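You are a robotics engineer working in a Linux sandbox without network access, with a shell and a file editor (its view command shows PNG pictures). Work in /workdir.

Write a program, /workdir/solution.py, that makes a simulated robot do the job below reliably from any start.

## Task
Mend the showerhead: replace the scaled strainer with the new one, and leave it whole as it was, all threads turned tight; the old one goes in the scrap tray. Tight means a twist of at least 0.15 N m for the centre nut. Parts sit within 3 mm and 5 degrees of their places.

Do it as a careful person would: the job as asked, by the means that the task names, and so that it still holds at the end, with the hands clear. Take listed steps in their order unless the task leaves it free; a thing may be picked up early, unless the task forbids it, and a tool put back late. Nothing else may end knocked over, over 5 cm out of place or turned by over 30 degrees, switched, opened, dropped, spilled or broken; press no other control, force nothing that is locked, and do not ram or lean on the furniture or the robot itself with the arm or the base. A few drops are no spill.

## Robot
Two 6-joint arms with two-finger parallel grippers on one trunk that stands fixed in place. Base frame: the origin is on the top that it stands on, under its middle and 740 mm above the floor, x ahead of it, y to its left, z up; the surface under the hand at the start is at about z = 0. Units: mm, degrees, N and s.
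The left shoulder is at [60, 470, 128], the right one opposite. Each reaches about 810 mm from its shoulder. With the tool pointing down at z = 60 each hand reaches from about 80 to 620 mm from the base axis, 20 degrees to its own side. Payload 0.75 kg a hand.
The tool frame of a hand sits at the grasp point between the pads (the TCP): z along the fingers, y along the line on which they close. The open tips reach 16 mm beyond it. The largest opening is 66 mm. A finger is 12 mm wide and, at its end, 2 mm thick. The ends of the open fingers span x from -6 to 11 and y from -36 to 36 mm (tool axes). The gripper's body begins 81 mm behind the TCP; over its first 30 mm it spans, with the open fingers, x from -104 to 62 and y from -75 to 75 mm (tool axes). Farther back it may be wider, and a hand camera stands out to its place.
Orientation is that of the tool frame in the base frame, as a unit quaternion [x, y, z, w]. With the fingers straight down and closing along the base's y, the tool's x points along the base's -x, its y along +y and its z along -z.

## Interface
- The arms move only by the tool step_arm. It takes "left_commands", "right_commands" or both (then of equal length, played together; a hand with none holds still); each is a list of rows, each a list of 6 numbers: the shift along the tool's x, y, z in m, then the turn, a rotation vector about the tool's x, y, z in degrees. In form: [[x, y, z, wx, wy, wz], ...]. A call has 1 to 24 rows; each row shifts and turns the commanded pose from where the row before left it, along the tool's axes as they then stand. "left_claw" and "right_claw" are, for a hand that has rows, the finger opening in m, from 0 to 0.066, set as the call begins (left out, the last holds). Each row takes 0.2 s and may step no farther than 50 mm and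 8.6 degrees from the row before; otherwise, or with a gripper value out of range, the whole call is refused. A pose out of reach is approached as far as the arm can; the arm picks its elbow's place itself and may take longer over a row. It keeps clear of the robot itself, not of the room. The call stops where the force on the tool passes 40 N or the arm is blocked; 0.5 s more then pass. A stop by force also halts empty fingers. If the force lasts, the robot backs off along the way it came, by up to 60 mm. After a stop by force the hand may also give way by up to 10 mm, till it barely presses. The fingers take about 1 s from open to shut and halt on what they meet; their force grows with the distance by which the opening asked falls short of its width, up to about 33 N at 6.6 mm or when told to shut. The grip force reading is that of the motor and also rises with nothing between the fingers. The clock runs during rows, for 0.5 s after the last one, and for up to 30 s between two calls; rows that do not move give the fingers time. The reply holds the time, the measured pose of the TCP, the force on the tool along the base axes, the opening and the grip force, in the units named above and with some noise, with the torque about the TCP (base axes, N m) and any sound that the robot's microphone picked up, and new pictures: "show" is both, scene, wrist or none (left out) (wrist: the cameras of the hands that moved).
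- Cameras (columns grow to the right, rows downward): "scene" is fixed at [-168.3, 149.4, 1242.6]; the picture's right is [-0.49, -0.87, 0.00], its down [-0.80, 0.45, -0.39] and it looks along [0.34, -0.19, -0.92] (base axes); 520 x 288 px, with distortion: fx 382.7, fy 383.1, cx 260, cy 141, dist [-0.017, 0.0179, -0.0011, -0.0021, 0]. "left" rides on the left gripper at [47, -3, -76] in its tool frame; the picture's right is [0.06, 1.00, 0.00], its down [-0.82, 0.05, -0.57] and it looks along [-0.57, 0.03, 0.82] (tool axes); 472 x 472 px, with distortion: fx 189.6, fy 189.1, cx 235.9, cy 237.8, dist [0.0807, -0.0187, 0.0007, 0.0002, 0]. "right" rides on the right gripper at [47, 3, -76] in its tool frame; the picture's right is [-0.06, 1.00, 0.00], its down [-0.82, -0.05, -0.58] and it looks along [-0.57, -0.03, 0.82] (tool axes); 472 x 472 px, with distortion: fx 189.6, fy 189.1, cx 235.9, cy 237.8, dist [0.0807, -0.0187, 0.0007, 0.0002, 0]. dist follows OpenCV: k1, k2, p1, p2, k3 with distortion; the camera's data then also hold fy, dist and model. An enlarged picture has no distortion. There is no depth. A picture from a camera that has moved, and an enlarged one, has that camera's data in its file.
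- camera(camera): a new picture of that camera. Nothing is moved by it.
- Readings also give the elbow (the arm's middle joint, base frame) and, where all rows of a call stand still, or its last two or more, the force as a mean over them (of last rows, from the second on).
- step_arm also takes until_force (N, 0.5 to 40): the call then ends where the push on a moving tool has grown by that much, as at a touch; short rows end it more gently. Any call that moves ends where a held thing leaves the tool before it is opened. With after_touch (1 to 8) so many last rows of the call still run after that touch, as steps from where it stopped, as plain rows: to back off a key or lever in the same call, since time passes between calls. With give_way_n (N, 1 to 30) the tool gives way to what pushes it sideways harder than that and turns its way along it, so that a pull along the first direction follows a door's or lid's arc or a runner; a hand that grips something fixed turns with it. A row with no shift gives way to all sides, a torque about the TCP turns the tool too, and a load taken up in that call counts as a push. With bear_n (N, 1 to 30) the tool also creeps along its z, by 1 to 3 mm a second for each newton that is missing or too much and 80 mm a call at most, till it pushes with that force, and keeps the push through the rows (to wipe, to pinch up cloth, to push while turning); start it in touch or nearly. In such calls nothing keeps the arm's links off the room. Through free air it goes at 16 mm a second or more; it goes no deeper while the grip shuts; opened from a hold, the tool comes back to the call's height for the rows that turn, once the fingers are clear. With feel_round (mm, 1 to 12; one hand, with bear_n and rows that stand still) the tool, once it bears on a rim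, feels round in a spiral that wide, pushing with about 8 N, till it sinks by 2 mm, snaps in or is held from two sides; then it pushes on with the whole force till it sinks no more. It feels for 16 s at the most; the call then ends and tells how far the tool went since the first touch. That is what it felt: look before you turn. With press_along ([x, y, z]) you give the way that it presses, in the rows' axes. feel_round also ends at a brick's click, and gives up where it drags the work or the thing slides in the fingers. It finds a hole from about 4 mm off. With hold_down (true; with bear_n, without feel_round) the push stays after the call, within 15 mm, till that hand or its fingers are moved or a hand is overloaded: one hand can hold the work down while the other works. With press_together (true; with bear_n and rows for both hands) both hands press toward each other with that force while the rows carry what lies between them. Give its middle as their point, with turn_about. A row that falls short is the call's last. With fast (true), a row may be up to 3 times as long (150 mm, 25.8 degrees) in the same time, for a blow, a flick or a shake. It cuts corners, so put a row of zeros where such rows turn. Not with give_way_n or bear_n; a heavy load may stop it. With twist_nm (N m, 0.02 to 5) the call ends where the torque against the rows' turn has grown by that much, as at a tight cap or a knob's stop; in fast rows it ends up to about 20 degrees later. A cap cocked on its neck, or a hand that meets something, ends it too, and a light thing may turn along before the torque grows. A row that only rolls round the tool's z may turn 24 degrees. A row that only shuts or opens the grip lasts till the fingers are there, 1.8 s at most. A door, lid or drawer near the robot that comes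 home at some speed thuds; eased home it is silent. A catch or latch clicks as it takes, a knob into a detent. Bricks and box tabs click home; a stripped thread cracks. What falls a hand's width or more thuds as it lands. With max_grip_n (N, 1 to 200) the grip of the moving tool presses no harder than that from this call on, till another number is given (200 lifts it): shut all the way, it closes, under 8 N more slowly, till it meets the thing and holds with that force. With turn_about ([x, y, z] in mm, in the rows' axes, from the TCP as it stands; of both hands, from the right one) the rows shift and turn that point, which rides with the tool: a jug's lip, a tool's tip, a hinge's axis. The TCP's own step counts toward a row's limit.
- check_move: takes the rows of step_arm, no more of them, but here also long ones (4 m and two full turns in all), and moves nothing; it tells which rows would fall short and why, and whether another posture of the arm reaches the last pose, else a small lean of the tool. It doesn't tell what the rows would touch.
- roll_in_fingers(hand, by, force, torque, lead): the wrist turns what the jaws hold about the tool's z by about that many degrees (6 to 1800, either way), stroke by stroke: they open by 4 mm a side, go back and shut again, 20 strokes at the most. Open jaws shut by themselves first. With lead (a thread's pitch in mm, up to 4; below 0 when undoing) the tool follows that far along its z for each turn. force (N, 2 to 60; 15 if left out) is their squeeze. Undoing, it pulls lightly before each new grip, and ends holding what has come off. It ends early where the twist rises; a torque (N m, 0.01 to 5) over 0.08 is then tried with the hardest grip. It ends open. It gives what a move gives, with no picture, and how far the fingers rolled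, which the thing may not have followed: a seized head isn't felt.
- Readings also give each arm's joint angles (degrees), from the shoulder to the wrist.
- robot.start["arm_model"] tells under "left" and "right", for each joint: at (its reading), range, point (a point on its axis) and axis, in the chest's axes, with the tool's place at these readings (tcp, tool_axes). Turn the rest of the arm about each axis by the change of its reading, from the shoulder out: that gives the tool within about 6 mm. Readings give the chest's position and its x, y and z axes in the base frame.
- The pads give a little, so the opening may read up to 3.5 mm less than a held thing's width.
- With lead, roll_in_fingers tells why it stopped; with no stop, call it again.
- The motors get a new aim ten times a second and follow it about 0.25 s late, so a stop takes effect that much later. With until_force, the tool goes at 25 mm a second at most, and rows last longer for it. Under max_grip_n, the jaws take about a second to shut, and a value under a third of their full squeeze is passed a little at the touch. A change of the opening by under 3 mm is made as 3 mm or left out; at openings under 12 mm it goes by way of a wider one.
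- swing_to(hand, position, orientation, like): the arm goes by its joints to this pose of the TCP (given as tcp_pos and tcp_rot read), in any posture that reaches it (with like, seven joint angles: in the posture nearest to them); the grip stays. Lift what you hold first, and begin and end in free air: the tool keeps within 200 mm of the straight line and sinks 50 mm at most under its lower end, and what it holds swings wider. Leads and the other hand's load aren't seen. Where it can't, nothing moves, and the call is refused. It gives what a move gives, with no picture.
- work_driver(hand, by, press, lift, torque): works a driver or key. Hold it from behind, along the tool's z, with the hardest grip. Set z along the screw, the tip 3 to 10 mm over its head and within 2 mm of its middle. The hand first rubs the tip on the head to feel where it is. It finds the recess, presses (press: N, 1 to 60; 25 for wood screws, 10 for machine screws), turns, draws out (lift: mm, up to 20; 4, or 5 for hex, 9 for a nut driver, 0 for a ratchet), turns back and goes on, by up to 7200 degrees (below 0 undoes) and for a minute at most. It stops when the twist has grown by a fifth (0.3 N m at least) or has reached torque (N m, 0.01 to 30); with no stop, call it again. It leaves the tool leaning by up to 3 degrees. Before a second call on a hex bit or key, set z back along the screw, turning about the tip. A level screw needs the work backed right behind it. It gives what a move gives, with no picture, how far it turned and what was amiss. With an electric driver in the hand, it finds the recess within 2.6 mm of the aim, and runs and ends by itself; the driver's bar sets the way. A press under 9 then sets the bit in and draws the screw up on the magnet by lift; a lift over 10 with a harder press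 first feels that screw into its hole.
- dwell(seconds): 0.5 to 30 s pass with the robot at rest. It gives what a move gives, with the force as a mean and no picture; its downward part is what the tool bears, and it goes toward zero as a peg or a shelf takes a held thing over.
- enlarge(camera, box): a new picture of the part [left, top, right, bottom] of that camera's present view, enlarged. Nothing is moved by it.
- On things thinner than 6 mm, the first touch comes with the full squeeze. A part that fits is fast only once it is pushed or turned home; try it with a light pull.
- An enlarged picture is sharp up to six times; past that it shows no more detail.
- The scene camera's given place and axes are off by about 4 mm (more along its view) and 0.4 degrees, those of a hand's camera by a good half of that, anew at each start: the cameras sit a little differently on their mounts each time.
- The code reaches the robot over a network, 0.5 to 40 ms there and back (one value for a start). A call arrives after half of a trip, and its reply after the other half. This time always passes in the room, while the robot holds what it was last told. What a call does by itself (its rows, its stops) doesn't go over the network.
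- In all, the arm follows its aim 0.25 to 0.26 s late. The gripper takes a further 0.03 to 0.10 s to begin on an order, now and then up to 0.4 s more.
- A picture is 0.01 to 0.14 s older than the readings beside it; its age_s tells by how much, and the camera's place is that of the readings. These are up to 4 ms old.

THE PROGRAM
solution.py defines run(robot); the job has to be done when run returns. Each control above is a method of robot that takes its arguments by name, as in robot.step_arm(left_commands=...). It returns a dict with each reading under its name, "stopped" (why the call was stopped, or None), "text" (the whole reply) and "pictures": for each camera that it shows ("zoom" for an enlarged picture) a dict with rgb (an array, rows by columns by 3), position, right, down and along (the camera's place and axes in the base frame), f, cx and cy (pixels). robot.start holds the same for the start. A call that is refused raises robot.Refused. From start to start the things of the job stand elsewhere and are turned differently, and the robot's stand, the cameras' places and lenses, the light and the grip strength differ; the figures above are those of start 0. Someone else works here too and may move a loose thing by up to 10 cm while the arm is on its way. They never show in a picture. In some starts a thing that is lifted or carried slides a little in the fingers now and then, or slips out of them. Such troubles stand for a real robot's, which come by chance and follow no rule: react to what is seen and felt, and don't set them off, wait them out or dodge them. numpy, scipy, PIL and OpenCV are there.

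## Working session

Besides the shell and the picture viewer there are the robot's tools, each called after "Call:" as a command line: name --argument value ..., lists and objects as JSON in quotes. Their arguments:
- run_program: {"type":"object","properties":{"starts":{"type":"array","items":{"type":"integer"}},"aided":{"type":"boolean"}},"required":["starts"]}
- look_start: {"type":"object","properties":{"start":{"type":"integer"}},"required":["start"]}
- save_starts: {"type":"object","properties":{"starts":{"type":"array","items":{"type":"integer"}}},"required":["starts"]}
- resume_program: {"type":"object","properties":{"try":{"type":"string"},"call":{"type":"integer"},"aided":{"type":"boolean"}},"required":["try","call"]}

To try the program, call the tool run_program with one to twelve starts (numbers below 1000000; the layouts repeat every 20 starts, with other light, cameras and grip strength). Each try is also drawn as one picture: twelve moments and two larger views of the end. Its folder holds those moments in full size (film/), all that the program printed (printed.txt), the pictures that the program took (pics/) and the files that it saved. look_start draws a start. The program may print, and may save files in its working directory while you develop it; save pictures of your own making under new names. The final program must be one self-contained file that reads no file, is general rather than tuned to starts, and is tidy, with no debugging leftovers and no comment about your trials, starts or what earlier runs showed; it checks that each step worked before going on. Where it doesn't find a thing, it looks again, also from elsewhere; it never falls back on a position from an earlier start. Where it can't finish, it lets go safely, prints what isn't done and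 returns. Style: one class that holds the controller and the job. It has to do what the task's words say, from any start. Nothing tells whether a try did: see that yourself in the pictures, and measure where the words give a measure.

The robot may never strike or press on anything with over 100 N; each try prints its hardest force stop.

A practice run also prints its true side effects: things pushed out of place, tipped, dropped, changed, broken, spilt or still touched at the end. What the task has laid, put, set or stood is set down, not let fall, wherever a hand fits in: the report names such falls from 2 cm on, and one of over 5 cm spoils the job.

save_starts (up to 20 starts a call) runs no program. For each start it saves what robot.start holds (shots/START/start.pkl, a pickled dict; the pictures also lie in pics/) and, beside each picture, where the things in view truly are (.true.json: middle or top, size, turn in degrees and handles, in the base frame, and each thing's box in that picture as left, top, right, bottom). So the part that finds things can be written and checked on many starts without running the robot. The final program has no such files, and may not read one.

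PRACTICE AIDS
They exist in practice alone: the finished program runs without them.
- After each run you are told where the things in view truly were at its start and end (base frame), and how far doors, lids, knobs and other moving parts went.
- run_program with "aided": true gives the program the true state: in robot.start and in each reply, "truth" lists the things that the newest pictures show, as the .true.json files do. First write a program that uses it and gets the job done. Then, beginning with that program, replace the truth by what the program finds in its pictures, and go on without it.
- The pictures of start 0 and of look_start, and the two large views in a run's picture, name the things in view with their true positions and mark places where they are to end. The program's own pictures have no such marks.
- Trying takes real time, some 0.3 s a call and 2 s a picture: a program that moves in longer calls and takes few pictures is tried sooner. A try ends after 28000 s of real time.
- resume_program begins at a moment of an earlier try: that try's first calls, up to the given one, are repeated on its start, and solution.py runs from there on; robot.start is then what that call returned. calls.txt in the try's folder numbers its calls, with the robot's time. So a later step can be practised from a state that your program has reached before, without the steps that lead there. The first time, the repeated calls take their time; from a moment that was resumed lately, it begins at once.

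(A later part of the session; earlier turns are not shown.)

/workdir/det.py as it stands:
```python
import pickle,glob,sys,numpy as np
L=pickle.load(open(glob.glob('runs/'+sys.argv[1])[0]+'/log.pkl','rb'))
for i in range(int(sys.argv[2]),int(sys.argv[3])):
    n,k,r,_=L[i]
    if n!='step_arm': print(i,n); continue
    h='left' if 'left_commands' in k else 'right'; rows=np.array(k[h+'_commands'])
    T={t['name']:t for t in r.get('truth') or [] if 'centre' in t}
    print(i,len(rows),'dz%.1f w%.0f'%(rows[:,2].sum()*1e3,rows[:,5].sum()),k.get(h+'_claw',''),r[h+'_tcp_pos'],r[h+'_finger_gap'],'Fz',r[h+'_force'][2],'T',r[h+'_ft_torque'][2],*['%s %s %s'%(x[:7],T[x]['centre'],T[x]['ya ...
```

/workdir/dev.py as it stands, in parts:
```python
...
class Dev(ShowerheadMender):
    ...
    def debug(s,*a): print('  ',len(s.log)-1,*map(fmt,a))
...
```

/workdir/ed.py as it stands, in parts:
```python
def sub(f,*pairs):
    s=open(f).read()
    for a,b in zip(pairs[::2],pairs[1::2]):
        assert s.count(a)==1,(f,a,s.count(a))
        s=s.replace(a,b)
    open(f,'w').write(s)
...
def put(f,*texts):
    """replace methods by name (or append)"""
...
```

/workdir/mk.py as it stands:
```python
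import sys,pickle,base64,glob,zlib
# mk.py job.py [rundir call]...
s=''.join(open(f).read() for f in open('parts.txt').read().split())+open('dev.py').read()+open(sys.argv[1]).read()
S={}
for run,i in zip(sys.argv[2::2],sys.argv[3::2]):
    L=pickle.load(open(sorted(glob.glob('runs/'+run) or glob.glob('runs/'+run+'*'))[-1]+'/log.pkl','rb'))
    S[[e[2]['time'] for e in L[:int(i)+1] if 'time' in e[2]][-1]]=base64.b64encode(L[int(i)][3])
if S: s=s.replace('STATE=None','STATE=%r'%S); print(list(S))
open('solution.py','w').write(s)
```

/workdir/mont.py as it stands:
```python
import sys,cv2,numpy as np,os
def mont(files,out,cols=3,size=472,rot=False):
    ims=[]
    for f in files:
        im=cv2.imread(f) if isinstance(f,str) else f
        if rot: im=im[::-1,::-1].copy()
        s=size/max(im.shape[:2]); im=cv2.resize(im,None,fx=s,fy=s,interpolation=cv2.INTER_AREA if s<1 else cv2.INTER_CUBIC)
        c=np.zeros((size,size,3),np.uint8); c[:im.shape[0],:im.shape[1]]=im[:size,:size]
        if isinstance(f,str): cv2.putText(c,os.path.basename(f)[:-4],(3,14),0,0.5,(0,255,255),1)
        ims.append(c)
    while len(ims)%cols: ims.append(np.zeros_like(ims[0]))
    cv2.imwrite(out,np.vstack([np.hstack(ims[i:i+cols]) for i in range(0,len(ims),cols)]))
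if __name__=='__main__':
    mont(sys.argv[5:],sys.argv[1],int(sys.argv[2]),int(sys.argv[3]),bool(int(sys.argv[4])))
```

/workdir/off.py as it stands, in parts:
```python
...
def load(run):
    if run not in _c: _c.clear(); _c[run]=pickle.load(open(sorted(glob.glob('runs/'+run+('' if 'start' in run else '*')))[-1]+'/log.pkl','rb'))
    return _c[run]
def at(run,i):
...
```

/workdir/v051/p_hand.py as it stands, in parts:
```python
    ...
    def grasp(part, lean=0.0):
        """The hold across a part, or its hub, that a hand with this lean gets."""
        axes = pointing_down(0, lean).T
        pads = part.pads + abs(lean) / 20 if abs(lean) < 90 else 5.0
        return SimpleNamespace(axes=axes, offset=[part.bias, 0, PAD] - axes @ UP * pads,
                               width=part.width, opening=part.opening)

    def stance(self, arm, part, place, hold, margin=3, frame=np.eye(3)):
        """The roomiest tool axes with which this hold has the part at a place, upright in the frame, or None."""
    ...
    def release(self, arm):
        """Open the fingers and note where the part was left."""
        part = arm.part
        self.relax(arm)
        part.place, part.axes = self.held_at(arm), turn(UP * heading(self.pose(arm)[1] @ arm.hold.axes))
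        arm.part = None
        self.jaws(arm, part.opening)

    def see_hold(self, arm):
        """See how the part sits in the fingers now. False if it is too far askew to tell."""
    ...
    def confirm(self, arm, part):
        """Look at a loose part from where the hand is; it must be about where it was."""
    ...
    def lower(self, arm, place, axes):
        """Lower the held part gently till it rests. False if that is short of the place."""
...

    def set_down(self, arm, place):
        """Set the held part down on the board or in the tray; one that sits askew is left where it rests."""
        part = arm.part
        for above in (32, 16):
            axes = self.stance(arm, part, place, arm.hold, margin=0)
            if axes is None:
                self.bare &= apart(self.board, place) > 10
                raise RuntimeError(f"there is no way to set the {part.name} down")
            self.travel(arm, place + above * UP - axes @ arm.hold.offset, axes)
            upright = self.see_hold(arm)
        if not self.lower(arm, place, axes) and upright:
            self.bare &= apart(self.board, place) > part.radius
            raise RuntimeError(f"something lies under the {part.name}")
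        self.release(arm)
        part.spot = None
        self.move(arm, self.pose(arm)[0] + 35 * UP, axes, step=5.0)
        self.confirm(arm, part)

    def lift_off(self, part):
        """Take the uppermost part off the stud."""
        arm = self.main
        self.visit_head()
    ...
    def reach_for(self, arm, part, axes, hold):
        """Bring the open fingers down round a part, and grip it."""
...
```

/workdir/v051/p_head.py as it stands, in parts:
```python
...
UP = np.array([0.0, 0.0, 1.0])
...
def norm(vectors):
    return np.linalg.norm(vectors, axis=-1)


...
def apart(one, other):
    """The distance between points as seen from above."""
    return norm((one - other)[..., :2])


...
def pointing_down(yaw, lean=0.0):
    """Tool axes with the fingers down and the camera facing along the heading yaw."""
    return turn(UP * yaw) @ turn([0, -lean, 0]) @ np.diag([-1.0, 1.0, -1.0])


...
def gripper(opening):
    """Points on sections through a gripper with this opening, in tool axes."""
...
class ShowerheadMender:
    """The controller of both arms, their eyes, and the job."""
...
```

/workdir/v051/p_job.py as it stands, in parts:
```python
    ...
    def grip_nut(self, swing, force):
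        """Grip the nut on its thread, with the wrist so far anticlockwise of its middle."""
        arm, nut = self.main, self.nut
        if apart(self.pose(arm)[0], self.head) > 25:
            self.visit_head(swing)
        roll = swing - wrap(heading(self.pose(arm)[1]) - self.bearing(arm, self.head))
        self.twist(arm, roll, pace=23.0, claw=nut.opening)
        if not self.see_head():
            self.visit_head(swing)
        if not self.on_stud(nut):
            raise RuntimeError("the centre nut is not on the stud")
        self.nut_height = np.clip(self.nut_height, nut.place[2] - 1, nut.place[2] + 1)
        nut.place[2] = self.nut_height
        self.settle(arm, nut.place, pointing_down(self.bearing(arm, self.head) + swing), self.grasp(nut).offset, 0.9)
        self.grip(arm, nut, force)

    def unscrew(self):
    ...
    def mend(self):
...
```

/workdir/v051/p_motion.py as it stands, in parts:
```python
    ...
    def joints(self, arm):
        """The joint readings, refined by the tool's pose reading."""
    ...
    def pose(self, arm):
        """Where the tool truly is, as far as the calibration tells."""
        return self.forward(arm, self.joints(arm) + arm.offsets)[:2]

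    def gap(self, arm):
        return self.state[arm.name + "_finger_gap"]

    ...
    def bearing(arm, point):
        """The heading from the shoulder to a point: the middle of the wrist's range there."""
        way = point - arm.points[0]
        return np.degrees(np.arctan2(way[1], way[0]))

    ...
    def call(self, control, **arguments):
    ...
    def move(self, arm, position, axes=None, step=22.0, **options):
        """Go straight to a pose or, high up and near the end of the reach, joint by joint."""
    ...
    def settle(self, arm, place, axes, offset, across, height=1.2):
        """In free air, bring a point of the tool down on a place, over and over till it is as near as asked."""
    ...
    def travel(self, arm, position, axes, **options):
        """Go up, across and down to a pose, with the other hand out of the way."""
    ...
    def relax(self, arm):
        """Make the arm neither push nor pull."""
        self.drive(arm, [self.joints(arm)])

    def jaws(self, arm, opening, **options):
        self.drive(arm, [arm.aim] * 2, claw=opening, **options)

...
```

```bash
cd /workdir && cat > solution.py <<'E'
def run(robot):
    s = robot.start
    print(s["time"], s.get("stopped"), s["left_tcp_pos"], s["left_joint angles"], s["left_finger_gap"], s["left_finger_force"], s["left_force"])
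E
cp solution.py peek.py; python3 det.py 052_start127 100 116 | cut -c1-150; python3 det.py 052_start127 214 229 | cut -c1-150
```

```text
100 14 dz0.0 w-250  [362.1, -2.8, 119.1] 24.4 Fz 7.3 T 0.02 spray p [365.0, 10.0, 97.0] -90.0 centre  [365.0, 10.0, 113.0] -176.0 showerh [365.0, 10.0
101 1 dz-14.4 w0  [362.0, -2.9, 119.2] 24.4 Fz 5.6 T 0.02 spray p [365.0, 10.0, 97.0] -90.0 centre  [365.0, 10.0, 113.0] -175.0 showerh [365.0, 10.0, 
102 2 dz0.0 w0 0.042 [362.2, -2.9, 118.3] 41.6 Fz 3.5 T -0.02 spray p [365.0, 10.0, 97.0] -90.0 centre  [365.0, 10.0, 113.0] -175.0 showerh [365.0, 10
103 13 dz0.0 w269 0.042 [360.8, -2.4, 118.0] 41.6 Fz 4.0 T 0.06 spray p [365.0, 10.0, 97.0] -90.0 centre  [365.0, 10.0, 113.0] -175.0 showerh [365.0, 
104 enlarge
105 enlarge
106 7 dz14.4 w0  [360.6, -2.1, 118.7] 41.6 Fz 2.2 T 0.0 spray p [365.0, 10.0, 97.0] -90.0 centre  [365.0, 10.0, 113.0] -175.0 showerh [365.0, 10.0, 63
107 7 dz0.2 w0  [361.8, -3.2, 118.5] 41.6 Fz 5.3 T 0.04 spray p [365.0, 10.0, 97.0] -90.0 centre  [365.0, 10.0, 113.0] -175.0 showerh [365.0, 10.0, 63
108 1 dz-13.7 w0  [361.7, -2.8, 119.7] 41.6 Fz 0.1 T 0.02 spray p [365.0, 10.0, 97.0] -90.0 centre  [365.0, 10.0, 113.0] -175.0 showerh [365.0, 10.0, 
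109 2 dz0.0 w0 0.0 [362.0, -2.6, 119.6] 25.1 Fz -2.8 T -0.02 spray p [365.0, 10.0, 97.0] -90.0 centre  [365.0, 10.0, 113.0] -177.0 showerh [365.0, 10.
110 1 dz-1.1 w0  [362.0, -2.6, 119.6] 25.1 Fz 6.2 T 0.02 spray p [365.0, 10.0, 97.0] -90.0 centre  [365.0, 10.0, 113.0] -177.0 showerh [365.0, 10.0, 6
111 2 dz14.5 w0  [361.7, -2.7, 118.8] 25.1 Fz 10.6 T -0.06 spray p [365.0, 10.0, 97.0] -90.0 centre  [365.0, 10.0, 113.0] -174.0 showerh [365.0, 10.0,
112 7 dz0.0 w-20  [361.6, -2.8, 118.4] 24.6 Fz 0.0 T -0.07 spray p [365.0, 10.0, 97.0] -90.0 centre  [365.0, 10.0, 113.0] -153.0 showerh [365.0, 10.0,
113 14 dz0.0 w-250  [362.6, -2.1, 115.8] 24.4 Fz 0.7 T -0.06 spray p [365.0, 10.0, 97.0] -90.0 centre  [365.0, 10.0, 114.0] 98.0 showerh [365.0, 10.0,
114 1 dz-10.6 w0  [362.5, -2.2, 115.9] 24.4 Fz 0.9 T 0.06 spray p [365.0, 10.0, 97.0] -90.0 centre  [365.0, 10.0, 114.0] 98.0 showerh [365.0, 10.0, 63
115 2 dz0.0 w0 0.042 [362.5, -2.2, 115.9] 41.6 Fz -1.9 T -0.03 spray p [365.0, 10.0, 97.0] -90.0 centre  [365.0, 10.0, 114.0] 98.0 showerh [365.0, 10.
214 14 dz0.0 w-250  [362.3, -2.1, 121.4] 24.4 Fz 3.6 T 0.04 spray p [365.0, 10.0, 97.0] -90.0 centre  [365.0, 10.0, 118.0] -81.0 showerh [365.0, 10.0,
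215 1 dz-11.8 w0  [362.3, -2.7, 125.1] 24.4 Fz 1.1 T 0.07 spray p [365.0, 10.0, 97.0] -90.0 centre  [365.0, 9.0, 122.0] -81.0 showerh [365.0, 10.0, 63
216 2 dz0.0 w0 0.042 [362.7, -2.9, 127.2] 41.6 Fz -5.9 T 0.0 spray p [365.0, 10.0, 97.0] -90.0 centre  [365.0, 10.0, 118.0] -81.0 showerh [365.0, 10.0
217 13 dz0.0 w270 0.042 [363.3, -3.7, 129.9] 41.6 Fz -5.1 T -0.05 spray p [365.0, 10.0, 97.0] -90.0 centre  [365.0, 10.0, 118.0] -81.0 showerh [365.0,
218 enlarge
219 enlarge
220 7 dz11.3 w0  [361.8, -1.2, 119.4] 41.6 Fz 0.2 T -0.03 spray p [365.0, 10.0, 97.0] -90.0 centre  [365.0, 10.0, 118.0] -81.0 showerh [365.0, 10.0, 6
221 7 dz-1.2 w-0  [361.9, -3.5, 123.4] 41.6 Fz 3.3 T 0.01 spray p [365.0, 10.0, 97.0] -90.0 centre  [365.0, 10.0, 118.0] -81.0 showerh [365.0, 10.0, 6
222 1 dz-13.4 w-0  [361.7, -3.7, 125.3] 41.6 Fz -5.7 T -0.06 spray p [365.0, 10.0, 97.0] -90.0 centre  [365.0, 10.0, 118.0] -81.0 showerh [365.0, 10.0
223 2 dz0.0 w0 0.0 [362.5, -3.3, 125.4] 24.4 Fz -0.5 T 0.02 spray p [365.0, 10.0, 97.0] -90.0 centre  [365.0, 10.0, 119.0] -84.0 showerh [365.0, 10.0,
224 1 dz-2.0 w-0  [362.4, -3.3, 127.6] 24.4 Fz -7.1 T -0.02 spray p [365.0, 10.0, 97.0] -90.0 centre  [365.0, 10.0, 121.0] -84.0 showerh [365.0, 10.0,
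225 7 dz0.0 w-20  [364.0, -4.2, 131.6] 24.4 Fz 3.6 T -0.02 spray p [365.0, 10.0, 97.0] -90.0 centre  [366.0, 9.0, 125.0] -64.0 showerh [365.0, 10.0, 6
226 14 dz-2.0 w-250  [363.8, -3.8, 131.8] 24.4 Fz 2.3 T 0.03 spray p [365.0, 10.0, 97.0] -90.0 centre  [367.0, 9.0, 125.0] -174.0 showerh [365.0, 10.0
227 6 dz-3.1 w0  [363.5, -3.6, 142.8] 24.4 Fz -6.1 T 0.03 spray p [365.0, 10.0, 97.0] -90.0 centre  [366.0, 10.0, 136.0] -174.0 showerh [365.0, 10.0, 
228 enlarge
```

Call:
resume_program --try "051_start127" --call 187

```text
start 127: the program ran to its end; ended at 286 s after 0 calls; force stops 0; side effects: none; picture: runs/053_start127/film.png
truly, at the start (base frame, mm): new strainer middle [344.0, 105.0, 18.0], turned -176.0 degrees; spray plate middle [365.0, 10.0, 97.0], turned -90.0 degrees; centre nut middle [365.0, 10.0, 112.0], turned -90.0 degrees; scrap tray top [445.0, -190.0, 15.0], turned -90.0 degrees; showerhead middle [365.0, 10.0, 63.0], turned -90.0 degrees; showerhead work board middle [375.0, 10.0, 6.0], turned -90.0 degrees; scrap tray middle [445.0, -190.0, 24.0], turned -90.0 degrees; showerhead leaflet middle [641.0, -10.0, 133.0], turned -89.0 degrees
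truly, at the end (base frame, mm): new strainer middle [344.0, 105.0, 18.0], turned -176.0 degrees; spray plate middle [365.0, 10.0, 97.0], turned -90.0 degrees; centre nut middle [365.0, 10.0, 118.0], turned -82.0 degrees; scrap tray top [445.0, -190.0, 15.0], turned -90.0 degrees; showerhead middle [365.0, 10.0, 63.0], turned -90.0 degrees; showerhead work board middle [375.0, 10.0, 6.0], turned -90.0 degrees; scrap tray middle [445.0, -190.0, 24.0], turned -90.0 degrees; showerhead leaflet middle [641.0, -10.0, 133.0], turned -89.0 degrees
286.3 None [361.3, -3.0, 124.6] [59.5, 44.5, 0.0, 41.2, -5.5, 91.9, -134.7] 41.6 0.1 [1.9, -3.2, 5.1]
```

Call:
resume_program --try "051_start127" --call 188

```text
start 127: the program ran to its end; ended at 287 s after 0 calls; force stops 0; side effects: none; picture: runs/054_start127/film.png
truly, at the start (base frame, mm): new strainer middle [344.0, 105.0, 18.0], turned -176.0 degrees; spray plate middle [365.0, 10.0, 97.0], turned -90.0 degrees; centre nut middle [365.0, 10.0, 112.0], turned -90.0 degrees; scrap tray top [445.0, -190.0, 15.0], turned -90.0 degrees; showerhead middle [365.0, 10.0, 63.0], turned -90.0 degrees; showerhead work board middle [375.0, 10.0, 6.0], turned -90.0 degrees; scrap tray middle [445.0, -190.0, 24.0], turned -90.0 degrees; showerhead leaflet middle [641.0, -10.0, 133.0], turned -89.0 degrees
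truly, at the end (base frame, mm): new strainer middle [344.0, 105.0, 18.0], turned -176.0 degrees; spray plate middle [365.0, 10.0, 97.0], turned -90.0 degrees; centre nut middle [365.0, 10.0, 118.0], turned -82.0 degrees; scrap tray top [445.0, -190.0, 15.0], turned -90.0 degrees; showerhead middle [365.0, 10.0, 63.0], turned -90.0 degrees; showerhead work board middle [375.0, 10.0, 6.0], turned -90.0 degrees; scrap tray middle [445.0, -190.0, 24.0], turned -90.0 degrees; showerhead leaflet middle [641.0, -10.0, 133.0], turned -89.0 degrees
287.0 None [360.7, -1.9, 120.3] [59.5, 44.5, 0.0, 42.0, -5.6, 91.5, -134.7] 41.6 0.1 [10.2, -18.0, 4.0]
```

Call:
resume_program --try "051_start127" --call 189

```text
start 127: the program ran to its end; ended at 288 s after 0 calls; force stops 0; side effects: wj rose nut is still touched; picture: runs/055_start127/film.png
truly, at the start (base frame, mm): new strainer middle [344.0, 105.0, 18.0], turned -176.0 degrees; spray plate middle [365.0, 10.0, 97.0], turned -90.0 degrees; centre nut middle [365.0, 10.0, 112.0], turned -90.0 degrees; scrap tray top [445.0, -190.0, 15.0], turned -90.0 degrees; showerhead middle [365.0, 10.0, 63.0], turned -90.0 degrees; showerhead work board middle [375.0, 10.0, 6.0], turned -90.0 degrees; scrap tray middle [445.0, -190.0, 24.0], turned -90.0 degrees; showerhead leaflet middle [641.0, -10.0, 133.0], turned -89.0 degrees
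truly, at the end (base frame, mm): new strainer middle [344.0, 105.0, 18.0], turned -176.0 degrees; spray plate middle [365.0, 10.0, 97.0], turned -90.0 degrees; centre nut middle [365.0, 11.0, 118.0], turned -81.0 degrees; scrap tray top [445.0, -190.0, 15.0], turned -90.0 degrees; showerhead middle [365.0, 10.0, 63.0], turned -90.0 degrees; showerhead work board middle [375.0, 10.0, 6.0], turned -90.0 degrees; scrap tray middle [445.0, -190.0, 24.0], turned -90.0 degrees; showerhead leaflet middle [641.0, -10.0, 133.0], turned -89.0 degrees
288.1 None [360.3, -2.0, 118.3] [59.5, 44.4, 0.0, 42.4, -5.5, 91.2, -134.7] 24.2 32.6 [11.8, -21.0, 3.4]
```

Call:
resume_program --try "051_start127" --call 190

```text
start 127: the program ran to its end; ended at 289 s after 0 calls; force stops 0; side effects: wj rose nut is still touched; picture: runs/056_start127/film.png
truly, at the start (base frame, mm): new strainer middle [344.0, 105.0, 18.0], turned -176.0 degrees; spray plate middle [365.0, 10.0, 97.0], turned -90.0 degrees; centre nut middle [365.0, 10.0, 112.0], turned -90.0 degrees; scrap tray top [445.0, -190.0, 15.0], turned -90.0 degrees; showerhead middle [365.0, 10.0, 63.0], turned -90.0 degrees; showerhead work board middle [375.0, 10.0, 6.0], turned -90.0 degrees; scrap tray middle [445.0, -190.0, 24.0], turned -90.0 degrees; showerhead leaflet middle [641.0, -10.0, 133.0], turned -89.0 degrees
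truly, at the end (base frame, mm): new strainer middle [344.0, 105.0, 18.0], turned -176.0 degrees; spray plate middle [365.0, 10.0, 97.0], turned -90.0 degrees; centre nut middle [365.0, 10.0, 118.0], turned -81.0 degrees; scrap tray top [445.0, -190.0, 15.0], turned -90.0 degrees; showerhead middle [365.0, 10.0, 63.0], turned -90.0 degrees; showerhead work board middle [375.0, 10.0, 5.0], turned -90.0 degrees; scrap tray middle [445.0, -190.0, 24.0], turned -90.0 degrees; showerhead leaflet middle [641.0, -10.0, 133.0], turned -89.0 degrees
288.8 None [360.3, -2.0, 118.3] [59.5, 44.2, 0.0, 42.8, -5.4, 90.8, -134.7] 24.2 31.6 [12.2, -20.4, 7.5]
```

Call:
resume_program --try "051_start127" --call 192

```text
start 127: the program ran to its end; ended at 294 s after 0 calls; force stops 0; side effects: wj rose nut is still touched; picture: runs/057_start127/film.png
truly, at the start (base frame, mm): new strainer middle [344.0, 105.0, 18.0], turned -176.0 degrees; spray plate middle [365.0, 10.0, 97.0], turned -90.0 degrees; centre nut middle [365.0, 10.0, 112.0], turned -90.0 degrees; scrap tray top [445.0, -190.0, 15.0], turned -90.0 degrees; showerhead middle [365.0, 10.0, 63.0], turned -90.0 degrees; showerhead work board middle [375.0, 10.0, 6.0], turned -90.0 degrees; scrap tray middle [445.0, -190.0, 24.0], turned -90.0 degrees; showerhead leaflet middle [641.0, -10.0, 133.0], turned -89.0 degrees
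truly, at the end (base frame, mm): new strainer middle [344.0, 105.0, 18.0], turned -176.0 degrees; spray plate middle [365.0, 10.0, 97.0], turned -90.0 degrees; centre nut middle [364.0, 10.0, 121.0], turned -172.0 degrees; scrap tray top [445.0, -190.0, 15.0], turned -90.0 degrees; showerhead middle [365.0, 10.0, 63.0], turned -90.0 degrees; showerhead work board middle [375.0, 10.0, 6.0], turned -90.0 degrees; scrap tray middle [445.0, -190.0, 24.0], turned -90.0 degrees; showerhead leaflet middle [641.0, -10.0, 133.0], turned -89.0 degrees
294.1 None [362.1, -1.2, 121.0] [59.3, 44.2, 0.0, 42.4, -5.4, 91.1, 134.5] 24.2 31.6 [2.3, -3.5, -0.4]
```

```bash
cd /workdir && grep " settle " runs/052_start127/out.txt | awk '{print}' | cut -c1-90; python3 - <<'E'
from off import *
L=load('052_start127')
for i in list(range(150,172))+list(range(204,228)):
    n,k,r,s=L[i]
    if n!='step_arm': continue
    b,_,_=at('052_start127',i); nb,_,_=at('052_start127',i+1)
    print(i,len(k['left_commands']),np.degrees(b.joints(b.left))[:5],'aim-j',np.degrees(nb.left.aim-b.joints(b.left))[:5],r['left_force'],r['left_tcp_pos'])
E
```

```text
   85 settle 0 [ 0.06 -0.02  2.52] [-0.24 -0.12  0.05]
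   86 settle 1 [-0.5   0.39  3.03] [-0.49 -0.15  0.03]
   87 settle 2 [-1.14  0.14  1.57] [ 0.12 -0.01 -0.15]
   88 settle 3 [0.26 0.41 1.5 ] [-0.08 -0.16  0.02]
   89 settle 4 [ 1.95 -0.25  1.08] [-0.06 -0.25  0.1 ]
   90 settle 5 [-0.33 -0.77  1.51] [-0.04  0.12  0.11]
   91 settle 6 [-0.33  0.17  1.35] [ 0.04 -0.28  0.05]
   92 settle 7 [-1.28 -0.68  2.59] [-0.25 -0.24  0.  ]
   93 settle 8 [-0.03 -0.13 -2.73] [0.08 0.01 0.01]
   94 settle 9 [-0.61 -0.01 -0.81] [ 0.02  0.42 -0.2 ]
   106 settle 0 [ 1.24 -0.42 -0.37] [-0.22  0.07 -0.14]
   107 settle 1 [ 0.11  0.78 -0.28] [ 0.09 -0.24  0.38]
   119 settle 0 [0.52 0.6  1.32] [-0.22  0.13 -0.08]
   120 settle 1 [ 0.67  0.73 -1.6 ] [ 0.12 -0.1  -0.11]
   121 settle 2 [-0.15 -0.55 -0.01] [-0.05 -0.12  0.35]
   133 settle 0 [ 0.67 -0.62 -0.95] [ 0.15 -0.1  -0.12]
   134 settle 1 [ 0.19 -1.31  0.82] [ 0.01  0.26 -0.17]
   135 settle 2 [0.32 0.99 0.16] [-0.03 -0.14 -0.11]
   136 settle 3 [-0.68 -1.69 -0.89] [ 0.17  0.11 -0.14]
   137 settle 4 [-0.49  1.31  1.32] [-0.34 -0.05 -0.02]
   138 settle 5 [-0.24  0.05  2.48] [-0.17 -0.05 -0.06]
   139 settle 6 [-0.98 -0.91 -2.03] [ 0.22 -0.04 -0.04]
   140 settle 7 [-0.55  0.66  0.04] [0.1  0.1  0.01]
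   152 settle 0 [1.78 0.42 1.2 ] [-0.05  0.03  0.02]
   153 settle 1 [-1.19  0.21  1.68] [ 0.05  0.17 -0.02]
   154 settle 2 [ 1.41 -1.01  0.3 ] [-0.12  0.13 -0.04]
   155 settle 3 [-0.58  0.9  -0.87] [0.03 0.04 0.18]
   156 settle 4 [ 0.15  1.18 -1.61] [ 0.04 -0.2   0.14]
   157 settle 5 [ 0.82 -0.02  2.22] [-0.14 -0.13  0.1 ]
   158 settle 6 [-2.11 -2.54  0.58] [0.09 0.12 0.  ]
   159 settle 7 [-0.   -0.48  1.43] [-0.27 -0.12 -0.08]
   160 settle 8 [-0.33 -1.03 -0.51] [ 0.12  0.01 -0.05]
   161 settle 9 [ 1.21  0.65 -1.28] [ 0.15 -0.1  -0.08]
   162 settle 10 [-0.55  0.76 -1.65] [0.07 0.16 0.06]
   163 settle 11 [0.14 1.55 0.42] [ 0.01  0.21 -0.1 ]
   164 settle 12 [ 0.29  0.61 -1.15] [-0.06  0.01  0.13]
   176 settle 0 [ 1.22  2.08 -0.29] [ 0.17 -0.19  0.2 ]
   177 settle 1 [ 1.31 -0.62  2.61] [-0.02  0.14 -0.1 ]
   178 settle 2 [-0.13 -0.36 -0.15] [ 0.18 -0.07  0.06]
   190 settle 0 [-1.32 -1.87 -0.13] [ 0.17  0.02 -0.21]
   191 settle 1 [ 0.79 -1.28  0.45] [-0.1  -0.03 -0.14]
   192 settle 2 [0.2  0.84 0.63] [ 0.12 -0.03 -0.11]
   204 settle 0 [-0.09 -1.25  3.31] [-0.25 -0.13 -0.06]
   205 settle 1 [ 0.93 -0.12 -1.96] [-0.18  0.07  0.03]
   206 settle 2 [ 1.26  0.02 -0.74] [ 0.1  -0.1   0.02]
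   207 settle 3 [-0.27 -0.86 -0.21] [ 0.12  0.23 -0.04]
   208 settle 4 [-0.16 -0.05 -0.06] [-0.05 -0.23  0.11]
   220 settle 0 [ 0.31 -1.53  4.14] [-0.35 -0.18 -0.05]
   221 settle 1 [0.03 0.86 0.19] [-0.07  0.    0.09]
152 7 [59.61 44.26 42.57 -5.62 90.69] aim-j [ 0.01  1.35 -0.07 -0.17  0.06] [0.2, -2.3, 4.2] [360.2, -3.1, 119.4]
153 7 [59.36 44.56 42.12 -5.68 90.69] aim-j [ 0.19  1.14  0.25 -0.12  0.06] [3.4, -3.2, 5.0] [363.2, -2.9, 118.9]
154 7 [59.54 43.93 43.01 -5.73 90.59] aim-j [ 0.06  1.58 -0.37 -0.08  0.12] [2.0, -3.1, 5.1] [360.6, -1.7, 120.3]
155 7 [59.41 44.84 41.12 -5.58 91.49] aim-j [ 0.15  0.94  0.95 -0.19 -0.51] [2.0, -2.9, 5.1] [362.5, -3.6, 121.4]
156 7 [59.41 44.99 40.69 -5.37 91.9 ] aim-j [ 0.15  0.83  1.28 -0.33 -0.81] [1.2, -0.5, 3.8] [361.9, -3.9, 122.1]
157 7 [59.46 44.52 42.29 -5.53 90.88] aim-j [ 0.11  1.18  0.1  -0.22 -0.06] [3.6, -5.3, 5.4] [361.3, -2.7, 118.3]
158 7 [59.1  43.92 43.08 -5.62 90.36] aim-j [ 0.36  1.6  -0.43 -0.16  0.29] [-1.2, 2.4, 3.4] [364.2, -0.1, 120.0]
159 7 [59.4  44.71 41.79 -5.61 91.29] aim-j [ 0.16  1.04  0.47 -0.17 -0.37] [3.4, -4.9, 4.9] [362.1, -2.3, 119.1]
160 7 [59.3  44.1  42.54 -5.51 90.75] aim-j [ 0.23  1.46 -0.03 -0.24  0.  ] [4.2, -5.0, 4.6] [362.5, -1.7, 121.1]
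161 7 [59.48 44.38 41.88 -5.4  91.18] aim-j [ 0.09  1.27  0.39 -0.31 -0.27] [0.7, 0.4, 3.0] [360.8, -3.3, 121.8]
162 7 [59.44 44.67 41.28 -5.66 91.41] aim-j [ 0.13  1.06  0.85 -0.13 -0.45] [2.9, -2.9, 5.2] [362.5, -3.5, 122.3]
163 7 [59.57 44.75 41.52 -5.73 91.11] aim-j [ 0.03  1.    0.66 -0.09 -0.23] [1.7, -1.9, 4.5] [361.8, -4.3, 120.2]
164 7 [59.48 44.72 41.27 -5.6  91.56] aim-j [ 0.1   1.02  0.85 -0.17 -0.55] [2.7, -4.5, 5.4] [361.8, -3.4, 121.7]
165 1 [59.5  44.72 41.57 -5.61 91.55] aim-j [-0.01  0.01 -0.31  0.01  0.02] [6.8, -11.4, 2.2] [361.2, -2.7, 120.1]
166 2 [59.5  44.73 41.39 -5.68 91.68] aim-j [-0.02  0.   -0.13  0.07 -0.11] [-4.4, 6.7, -0.6] [361.4, -2.7, 121.0]
167 1 [59.5  44.69 41.48 -5.68 91.6 ] aim-j [-0.    0.03 -0.06  0.    0.06] [10.8, -18.5, 8.4] [361.4, -2.7, 121.0]
168 2 [59.5  44.52 41.81 -5.68 91.31] aim-j [ 0.18  1.42  0.15 -0.26 -0.03] [2.9, -3.6, 6.1] [361.4, -2.6, 120.9]
169 7 [59.52 44.43 41.96 -5.7  91.14] aim-j [ 0.16  1.5   0.02 -0.24  0.13] [-7.7, 13.0, -0.2] [361.4, -2.9, 121.0]
170 14 [59.53 44.62 42.2  -5.98 90.87] aim-j [ 0.15  1.28 -0.19  0.04  0.39] [-3.2, 6.1, -0.6] [362.3, -2.4, 117.9]
171 1 [59.53 44.83 41.81 -6.   91.2 ] aim-j [-0.01 -0.2   0.38  0.02 -0.32] [8.0, -12.7, 3.3] [362.3, -2.5, 118.0]
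204 7 [59.35 44.37 42.34 -5.59 91.06] aim-j [ 0.2   1.23 -0.15 -0.18  0.07] [-10.5, 18.7, -5.0] [362.0, -1.4, 119.5]
205 7 [59.55 44.45 41.19 -5.72 91.98] aim-j [ 0.05  1.19  0.65 -0.09 -0.57] [3.7, -3.1, 5.4] [360.9, -2.6, 124.8]
206 7 [59.47 44.19 41.9  -5.42 91.39] aim-j [ 0.11  1.39  0.12 -0.29 -0.13] [2.8, -4.0, 3.7] [360.6, -2.4, 123.5]
207 7 [59.39 43.93 42.48 -5.69 90.87] aim-j [ 0.17  1.56 -0.26 -0.11  0.22] [2.9, -3.6, 5.2] [362.1, -1.7, 123.1]
208 7 [59.33 44.71 41.08 -5.4  91.88] aim-j [ 0.2   1.02  0.71 -0.31 -0.49] [2.7, -4.0, 3.6] [362.1, -2.5, 122.8]
209 1 [59.4  44.71 41.07 -5.59 91.87] aim-j [-0.07 -0.01  0.02  0.19 -0.  ] [2.7, -3.5, 1.1] [362.2, -2.6, 122.9]
210 2 [59.41 44.74 40.78 -5.5  92.15] aim-j [-0.08 -0.04  0.31  0.1  -0.28] [-0.1, -0.2, -0.4] [361.8, -2.7, 124.0]
211 1 [59.41 44.74 40.78 -5.5  92.15] aim-j [ 0.   -0.02  0.04 -0.   -0.02] [7.2, -11.0, 1.9] [361.8, -2.7, 124.0]
212 2 [59.43 44.85 40.61 -5.58 92.28] aim-j [ 0.15  1.13  0.66 -0.18 -0.45] [-10.2, 17.8, 0.4] [361.8, -2.7, 123.9]
213 7 [59.53 45.43 39.61 -5.86 93.09] aim-j [ 0.05  0.54  1.69  0.1  -1.27] [-11.7, 19.1, -0.5] [361.9, -2.9, 123.6]
214 14 [59.48 45.18 40.51 -5.9  92.43] aim-j [ 0.1   0.77  0.83  0.14 -0.63] [-0.1, 0.7, 3.6] [362.3, -2.1, 121.4]
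215 1 [59.5  45.34 39.5  -5.89 93.18] aim-j [-0.02 -0.15  0.99 -0.01 -0.74] [2.2, -3.2, 1.1] [362.3, -2.7, 125.1]
216 2 [59.49 45.3  39.17 -5.91 93.36] aim-j [-0.01 -0.12  1.32  0.01 -0.92] [-9.2, 15.8, -5.9] [362.7, -2.9, 127.2]
217 13 [59.46 45.32 38.62 -5.9  93.5 ] aim-j [ 0.01 -0.12  1.84 -0.01 -1.05] [-10.9, 18.5, -5.1] [363.3, -3.7, 129.9]
220 7 [59.36 44.42 42.28 -5.61 91.19] aim-j [ 0.18  1.25 -0.29 -0.17  0.11] [-3.5, 5.5, 0.2] [361.8, -1.2, 119.4]
221 7 [59.47 44.87 40.69 -5.6  92.  ] aim-j [ 0.1   0.95  0.79 -0.17 -0.43] [3.5, -6.1, 3.3] [361.9, -3.5, 123.4]
222 1 [59.51 44.88 40.3  -5.62 92.31] aim-j [-0.03 -0.02  0.4   0.02 -0.32] [-7.0, 11.8, -5.7] [361.7, -3.7, 125.3]
223 2 [59.46 44.93 40.2  -5.75 92.39] aim-j [ 0.02 -0.07  0.5   0.14 -0.39] [-4.8, 8.4, -0.5] [362.5, -3.3, 125.4]
224 1 [59.46 44.88 39.88 -5.73 92.69] aim-j [-0.    0.07  0.28 -0.02 -0.27] [-7.7, 13.7, -7.1] [362.4, -3.3, 127.6]
225 7 [59.36 44.89 39.09 -5.7  92.89] aim-j [ 0.1   0.04  1.09 -0.05 -0.49] [5.4, -7.8, 3.6] [364.0, -4.2, 131.6]
226 14 [59.41 44.86 39.12 -5.83 92.99] aim-j [ 0.05 -0.14  1.07  0.08 -0.6 ] [5.0, -8.8, 2.3] [363.8, -3.8, 131.8]
227 6 [59.27 46.25 34.37 -5.43 96.95] aim-j [-0.06  0.42  1.51  0.14 -0.96] [-10.7, 17.1, -6.1] [363.5, -3.6, 142.8]
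```

```bash
cd /workdir && cat > sj.py <<'E'
import glob,re,numpy as np,sys
np.set_printoptions(suppress=True,precision=2,linewidth=200)
for d in sorted(sum([glob.glob('runs/%s*'%a) for a in sys.argv[1:]],[])):
    try: T=open(d+'/out.txt').read().splitlines()
    except Exception: continue
    E=[];n=[]
    for l in T:
        if ' settle ' in l and '!!' not in l:
            x=l.replace('[',' ').replace(']',' ').split(); E.append(list(map(float,x[3:6]))); n.append(int(x[2]))
    E=np.array(E); s=int(d.split('start')[1])
    print(d[5:],'layout',s%20,len(E),'passes/settle %.2f'%(len(n)/n.count(0)),'max',max(n),'std',E.std(0),'maxabs',abs(E).max(0))
E
python3 sj.py 042 045 049 050 052
```

```text
042_start48 layout 8 62 passes/settle 1.63 max 4 std [0.48 0.45 1.39] maxabs [1.3  1.49 4.47]
042_start49 layout 9 136 passes/settle 3.49 max 13 std [0.91 0.74 0.88] maxabs [2.52 1.72 1.96]
042_start50 layout 10 86 passes/settle 2.15 max 8 std [0.61 0.65 0.96] maxabs [1.85 1.4  2.89]
042_start51 layout 11 85 passes/settle 1.89 max 6 std [0.68 0.61 1.09] maxabs [2.02 1.79 2.95]
042_start52 layout 12 54 passes/settle 1.35 max 3 std [0.38 0.44 1.06] maxabs [1.05 1.01 4.02]
042_start53 layout 13 53 passes/settle 1.39 max 3 std [0.64 0.62 0.78] maxabs [1.49 1.26 2.04]
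042_start54 layout 14 50 passes/settle 1.32 max 3 std [0.43 0.54 0.9 ] maxabs [1.21 1.27 3.64]
042_start55 layout 15 81 passes/settle 2.13 max 6 std [0.61 0.64 1.05] maxabs [1.29 1.68 4.43]
042_start56 layout 16 73 passes/settle 1.82 max 6 std [0.64 0.6  0.87] maxabs [1.8  1.95 2.27]
042_start57 layout 17 57 passes/settle 1.43 max 4 std [0.37 0.52 0.99] maxabs [1.09 1.74 3.9 ]
045_start58 layout 18 57 passes/settle 1.46 max 3 std [0.57 0.53 1.  ] maxabs [2.02 1.29 4.35]
045_start59 layout 19 80 passes/settle 1.90 max 4 std [0.64 0.61 1.03] maxabs [1.54 1.52 3.51]
045_start60 layout 0 72 passes/settle 1.85 max 7 std [0.64 0.72 0.95] maxabs [1.88 1.83 2.96]
045_start61 layout 1 136 passes/settle 3.58 max 13 std [0.9  0.94 1.22] maxabs [2.19 2.51 5.4 ]
045_start62 layout 2 138 passes/settle 3.63 max 10 std [0.92 0.9  1.03] maxabs [2.45 2.12 3.91]
045_start63 layout 3 81 passes/settle 2.13 max 5 std [0.62 0.68 1.06] maxabs [1.72 2.24 4.18]
045_start64 layout 4 69 passes/settle 1.73 max 3 std [0.61 0.67 1.45] maxabs [1.78 1.58 5.66]
045_start65 layout 5 68 passes/settle 1.79 max 7 std [0.58 0.53 0.83] maxabs [1.17 1.49 2.83]
045_start66 layout 6 89 passes/settle 2.23 max 7 std [0.69 0.71 1.02] maxabs [1.76 2.13 3.48]
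045_start67 layout 7 97 passes/settle 2.20 max 6 std [0.64 0.57 1.59] maxabs [1.69 1.4  5.18]
049_start105 layout 5 116 passes/settle 2.52 max 8 std [0.8  0.9  1.01] maxabs [2.43 2.82 3.01]
049_start110 layout 10 56 passes/settle 1.40 max 4 std [0.4  0.42 1.01] maxabs [0.85 1.15 3.67]
049_start111 layout 11 78 passes/settle 2.11 max 7 std [0.67 0.79 1.06] maxabs [1.61 1.88 3.33]
049_start112 layout 12 57 passes/settle 1.54 max 4 std [0.43 0.42 1.05] maxabs [0.84 1.06 3.23]
049_start113 layout 13 100 passes/settle 2.63 max 10 std [0.91 0.92 1.11] maxabs [2.4  2.43 5.19]
049_start53 layout 13 63 passes/settle 1.62 max 4 std [0.65 0.66 0.83] maxabs [1.91 1.78 2.34]
049_start64 layout 4 73 passes/settle 1.82 max 5 std [0.53 0.62 1.23] maxabs [1.25 1.31 3.96]
049_start65 layout 5 67 passes/settle 1.63 max 9 std [0.68 0.5  0.75] maxabs [1.43 1.48 2.  ]
050_start113 layout 13 154 passes/settle 4.16 max 14 std [0.92 0.93 1.03] maxabs [2.55 3.31 3.29]
050_start114 layout 14 56 passes/settle 1.51 max 5 std [0.62 0.57 0.83] maxabs [1.96 1.55 2.34]
050_start115 layout 15 78 passes/settle 2.11 max 7 std [0.66 0.67 1.01] maxabs [1.7  1.9  3.97]
050_start116 layout 16 53 passes/settle 1.36 max 4 std [0.49 0.48 0.61] maxabs [1.11 1.26 2.02]
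050_start117 layout 17 105 passes/settle 2.76 max 10 std [0.92 0.85 1.19] maxabs [2.07 2.54 4.77]
050_start118 layout 18 65 passes/settle 1.76 max 5 std [0.71 0.67 0.84] maxabs [1.81 2.   2.02]
050_start119 layout 19 73 passes/settle 1.97 max 6 std [0.66 0.6  0.97] maxabs [1.66 1.65 3.19]
050_start56 layout 16 65 passes/settle 1.62 max 6 std [0.62 0.58 0.77] maxabs [1.33 1.58 1.85]
052_start127 layout 7 49 passes/settle 5.44 max 12 std [0.84 0.94 1.51] maxabs [2.11 2.54 4.14]
```

```bash
cd /workdir; cat > gd.py <<'E'
from off import *
import sys
A=[]
for d in sorted(sum([glob.glob('runs/%s*'%a) for a in sys.argv[1:]],[])):
    run=d[5:]
    try: L=load(run)
    except Exception: continue
    o=[]
    for i,(n,k,r,s) in enumerate(L[:-3]):
        if 'max_grip_n' in k:
            st=pickle.loads(L[i+2][3]); a=st['left' if 'left_commands' in k else 'right']
            if a.part is None: continue
            lean=np.degrees(np.arctan2(-a.hold.axes[0,2],-a.hold.axes[2,2]))
            e=min((a.hold.offset-ShowerheadMender.grasp(a.part,l).offset for l in (0,12,24,36)),key=norm); o.append(e)
    o=np.array(o); A.append(o); print(run,len(o),'z %.1f..%.1f'%(o[:,2].min(),o[:,2].max()),'x %.1f..%.1f'%(o[:,0].min(),o[:,0].max()),(norm(o)>2.5).sum(),(norm(o)>3).sum())
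A=np.vstack(A); print(A.mean(0),A.std(0),[(norm(A)>t).mean() for t in (2,2.5,3,4)])
E
python3 gd.py 042 045 049 050 052; grep -n "self.grip(\|reach_for(" p_*.py
```

```text
042_start48 26 z -2.9..3.8 x -2.4..0.9 7 5
042_start49 27 z -2.9..0.8 x -1.2..0.9 1 0
042_start50 27 z -1.2..1.0 x -1.0..0.8 0 0
042_start51 29 z -1.8..3.4 x -1.1..0.9 1 1
042_start52 27 z -2.1..0.7 x -1.0..1.1 0 0
042_start53 26 z -2.1..0.7 x -1.9..1.1 0 0
042_start54 26 z -1.2..0.8 x -1.1..0.8 0 0
042_start55 26 z -0.9..3.3 x -1.2..0.8 2 2
042_start56 28 z -1.5..1.0 x -1.0..1.0 0 0
042_start57 27 z -2.0..1.3 x -1.3..1.1 0 0
045_start58 27 z -1.4..1.1 x -1.4..1.0 0 0
045_start59 28 z -3.4..1.2 x -1.7..1.6 3 2
045_start60 27 z -3.5..1.0 x -1.4..1.1 1 1
045_start61 26 z -3.0..4.7 x -2.5..0.8 7 4
045_start62 26 z -1.6..2.5 x -1.0..0.7 1 0
045_start63 26 z -1.8..1.1 x -1.6..1.0 0 0
045_start64 27 z -1.9..2.6 x -1.4..1.0 1 0
045_start65 26 z -2.0..1.2 x -2.0..0.9 0 0
045_start66 27 z -1.6..0.9 x -1.1..0.8 0 0
045_start67 29 z -3.9..4.9 x -1.7..1.3 7 6
049_start105 31 z -1.3..1.2 x -1.1..0.9 0 0
049_start110 27 z -1.1..1.1 x -1.1..0.5 0 0
049_start111 25 z -4.4..1.5 x -0.7..0.5 1 1
049_start112 25 z -2.3..2.1 x -1.4..1.2 1 0
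049_start113 26 z -1.1..1.1 x -1.0..0.7 0 0
049_start53 26 z -1.7..0.5 x -0.9..0.8 0 0
049_start64 27 z -3.3..3.4 x -1.3..0.8 4 2
049_start65 29 z -1.8..0.9 x -1.8..1.0 0 0
050_start113 25 z -1.6..2.3 x -0.9..1.0 0 0
050_start114 25 z -1.2..1.4 x -0.9..0.9 0 0
050_start115 25 z -1.4..2.1 x -1.2..0.6 0 0
050_start116 27 z -1.2..0.6 x -1.0..0.8 0 0
050_start117 26 z -1.2..1.0 x -1.6..0.8 0 0
050_start118 25 z -1.5..1.2 x -0.6..0.9 0 0
050_start119 25 z -3.0..1.0 x -0.8..1.5 3 1
050_start56 27 z -2.4..1.2 x -1.0..1.0 1 0
052_start127 9 z -3.1..4.2 x -2.0..1.0 4 4
[-0.08  0.   -0.14] [0.58 0.   1.06] [np.float64(0.07851239669421488), np.float64(0.04648760330578512), np.float64(0.029958677685950414), np.float64(0.010330578512396695)]
p_hand.py:144:        self.reach_for(arm, part, axes, hold)
p_hand.py:191:        self.reach_for(arm, part, axes, self.grasp(part))
p_hand.py:252:    def reach_for(self, arm, part, axes, hold):
p_hand.py:258:        self.grip(arm, part)
p_job.py:28:        self.grip(arm, nut, force)
p_job.py:199:            self.reach_for(arm, part, pointing_down(self.bearing(arm, self.head)), self.grasp(part))
```

```bash
cd /workdir && python3 - <<'E'
from ed import *
put('p_hand.py','''
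    def grip(self, arm, part, axes, hold, force=None):
        """Settle the open fingers round a part and shut them; anew, if the hand has wandered meanwhile."""
        for tries_left in (3, 2, 1, 0):
            self.settle(arm, part.place, axes, hold.offset, across=0.9)
            self.relax(arm)
            self.jaws(arm, 0, max_grip_n=force or part.force)
            if self.state[arm.name + "_finger_force"] < 6:
                self.call("dwell", seconds=1.0)
            tcp, tool = self.pose(arm)
            offset = tool.T @ (part.place - tcp) * [1, 0, 1]
            self.debug("gripped", part.name, tries_left, offset - hold.offset, self.gap(arm))
            if norm(offset - hold.offset) < 3 or not tries_left:
                break
            self.jaws(arm, part.opening)
        if abs(self.gap(arm) - part.width) > 3:
            raise RuntimeError(f"the fingers missed the {part.name}")
        arm.part, arm.hold = part, self.grasp(part)
        arm.hold.axes, arm.hold.offset = tool.T @ part.axes, offset
        self.relax(arm)

    def reach_for2(self, arm, part, axes, hold):
        """Bring the open fingers down round a part, and grip it."""
        if abs(self.gap(arm) - part.opening) > 3:
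            self.jaws(arm, part.opening)
        self.settle(arm, part.place + 16 * UP, axes, hold.offset, across=2.0, height=3.0)
        self.grip(arm, part, axes, hold)
''','''
    def set_down(self, arm, place):
        """Set the held part down on the board or in the tray; one that sits askew is left where it rests."""
        part, hold = arm.part, arm.hold
        for above in (32, 16):
            # Fingertips that reach below the part meet the ground first.
            rest = place + UP * max(0.0, 1.5 - ((gripper(hold.opening) - hold.offset) @ hold.axes[:, 2]).min())
            axes = self.stance(arm, part, rest, hold, margin=0)
            if axes is None:
                self.bare &= apart(self.board, place) > 10
                raise RuntimeError(f"there is no way to set the {part.name} down")
            self.travel(arm, rest + above * UP - axes @ hold.offset, axes)
            upright = self.see_hold(arm)
        if not self.lower(arm, rest, axes) and upright:
            self.bare &= apart(self.board, place) > part.radius
            raise RuntimeError(f"something lies under the {part.name}")
        self.release(arm)
        part.place[2], part.spot = place[2], None
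        self.move(arm, self.pose(arm)[0] + 35 * UP, axes, step=5.0)
        self.confirm(arm, part)
''')
s=open('p_hand.py').read()
i=s.index('    def reach_for(self'); s=s[:i].rstrip('\n')+'\n\n'; s=s.replace('reach_for2','reach_for'); open('p_hand.py','w').write(s)
sub('p_job.py','''        self.settle(arm, nut.place, pointing_down(self.bearing(arm, self.head) + swing), self.grasp(nut).offset, 0.9)
        self.grip(arm, nut, force)
''','''        self.grip(arm, nut, pointing_down(self.bearing(arm, self.head) + swing), self.grasp(nut), force)
''')
E
diff <(cat v051/p_hand.py v051/p_job.py) <(cat p_hand.py p_job.py)
cat > jdeep.py <<'E'
def job(b):
    plain=b.grip_nut
    def deep(swing,force):
        if swing<0 and b.nut_height>109: b.nut.pads=-1.0
        plain(swing,force); b.nut.pads=7.5
    b.grip_nut=deep
    b.mend()
E
python3 mk.py jdeep.py
```

```text
64,69c64,77
<     def grip(self, arm, part, force=None):
<         """Shut the fingers on a part that is between them."""
<         self.relax(arm)
<         self.jaws(arm, 0, max_grip_n=force or part.force)
<         if self.state[arm.name + "_finger_force"] < 6:
<             self.call("dwell", seconds=1.0)
---
>     def grip(self, arm, part, axes, hold, force=None):
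>         """Settle the open fingers round a part and shut them; anew, if the hand has wandered meanwhile."""
>         for tries_left in (3, 2, 1, 0):
>             self.settle(arm, part.place, axes, hold.offset, across=0.9)
>             self.relax(arm)
>             self.jaws(arm, 0, max_grip_n=force or part.force)
>             if self.state[arm.name + "_finger_force"] < 6:
>                 self.call("dwell", seconds=1.0)
>             tcp, tool = self.pose(arm)
>             offset = tool.T @ (part.place - tcp) * [1, 0, 1]
>             self.debug("gripped", part.name, tries_left, offset - hold.offset, self.gap(arm))
>             if norm(offset - hold.offset) < 3 or not tries_left:
>                 break
>             self.jaws(arm, part.opening)
72,73d79
<         self.relax(arm)
<         tcp, tool = self.pose(arm)
75c81,89
<         arm.hold.axes, arm.hold.offset = tool.T @ part.axes, tool.T @ (part.place - tcp) * [1, 0, 1]
---
>         arm.hold.axes, arm.hold.offset = tool.T @ part.axes, offset
>         self.relax(arm)
> 
>     def reach_for(self, arm, part, axes, hold):
>         """Bring the open fingers down round a part, and grip it."""
>         if abs(self.gap(arm) - part.opening) > 3:
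>             self.jaws(arm, part.opening)
>         self.settle(arm, part.place + 16 * UP, axes, hold.offset, across=2.0, height=3.0)
>         self.grip(arm, part, axes, hold)
165c179
<         part = arm.part
---
>         part, hold = arm.part, arm.hold
167c181,183
<             axes = self.stance(arm, part, place, arm.hold, margin=0)
---
>             # Fingertips that reach below the part meet the ground first.
>             rest = place + UP * max(0.0, 1.5 - ((gripper(hold.opening) - hold.offset) @ hold.axes[:, 2]).min())
>             axes = self.stance(arm, part, rest, hold, margin=0)
171c187
<             self.travel(arm, place + above * UP - axes @ arm.hold.offset, axes)
---
>             self.travel(arm, rest + above * UP - axes @ hold.offset, axes)
173c189
<         if not self.lower(arm, place, axes) and upright:
---
>         if not self.lower(arm, rest, axes) and upright:
177c193
<         part.spot = None
---
>         part.place[2], part.spot = place[2], None
252,259d267
<     def reach_for(self, arm, part, axes, hold):
<         """Bring the open fingers down round a part, and grip it."""
<         if abs(self.gap(arm) - part.opening) > 3:
<             self.jaws(arm, part.opening)
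<         self.settle(arm, part.place + 16 * UP, axes, hold.offset, across=2.0, height=3.0)
<         self.settle(arm, part.place, axes, hold.offset, across=0.9)
<         self.grip(arm, part)
< 
286,287c294
<         self.settle(arm, nut.place, pointing_down(self.bearing(arm, self.head) + swing), self.grasp(nut).offset, 0.9)
<         self.grip(arm, nut, force)
---
>         self.grip(arm, nut, pointing_down(self.bearing(arm, self.head) + swing), self.grasp(nut), force)
```

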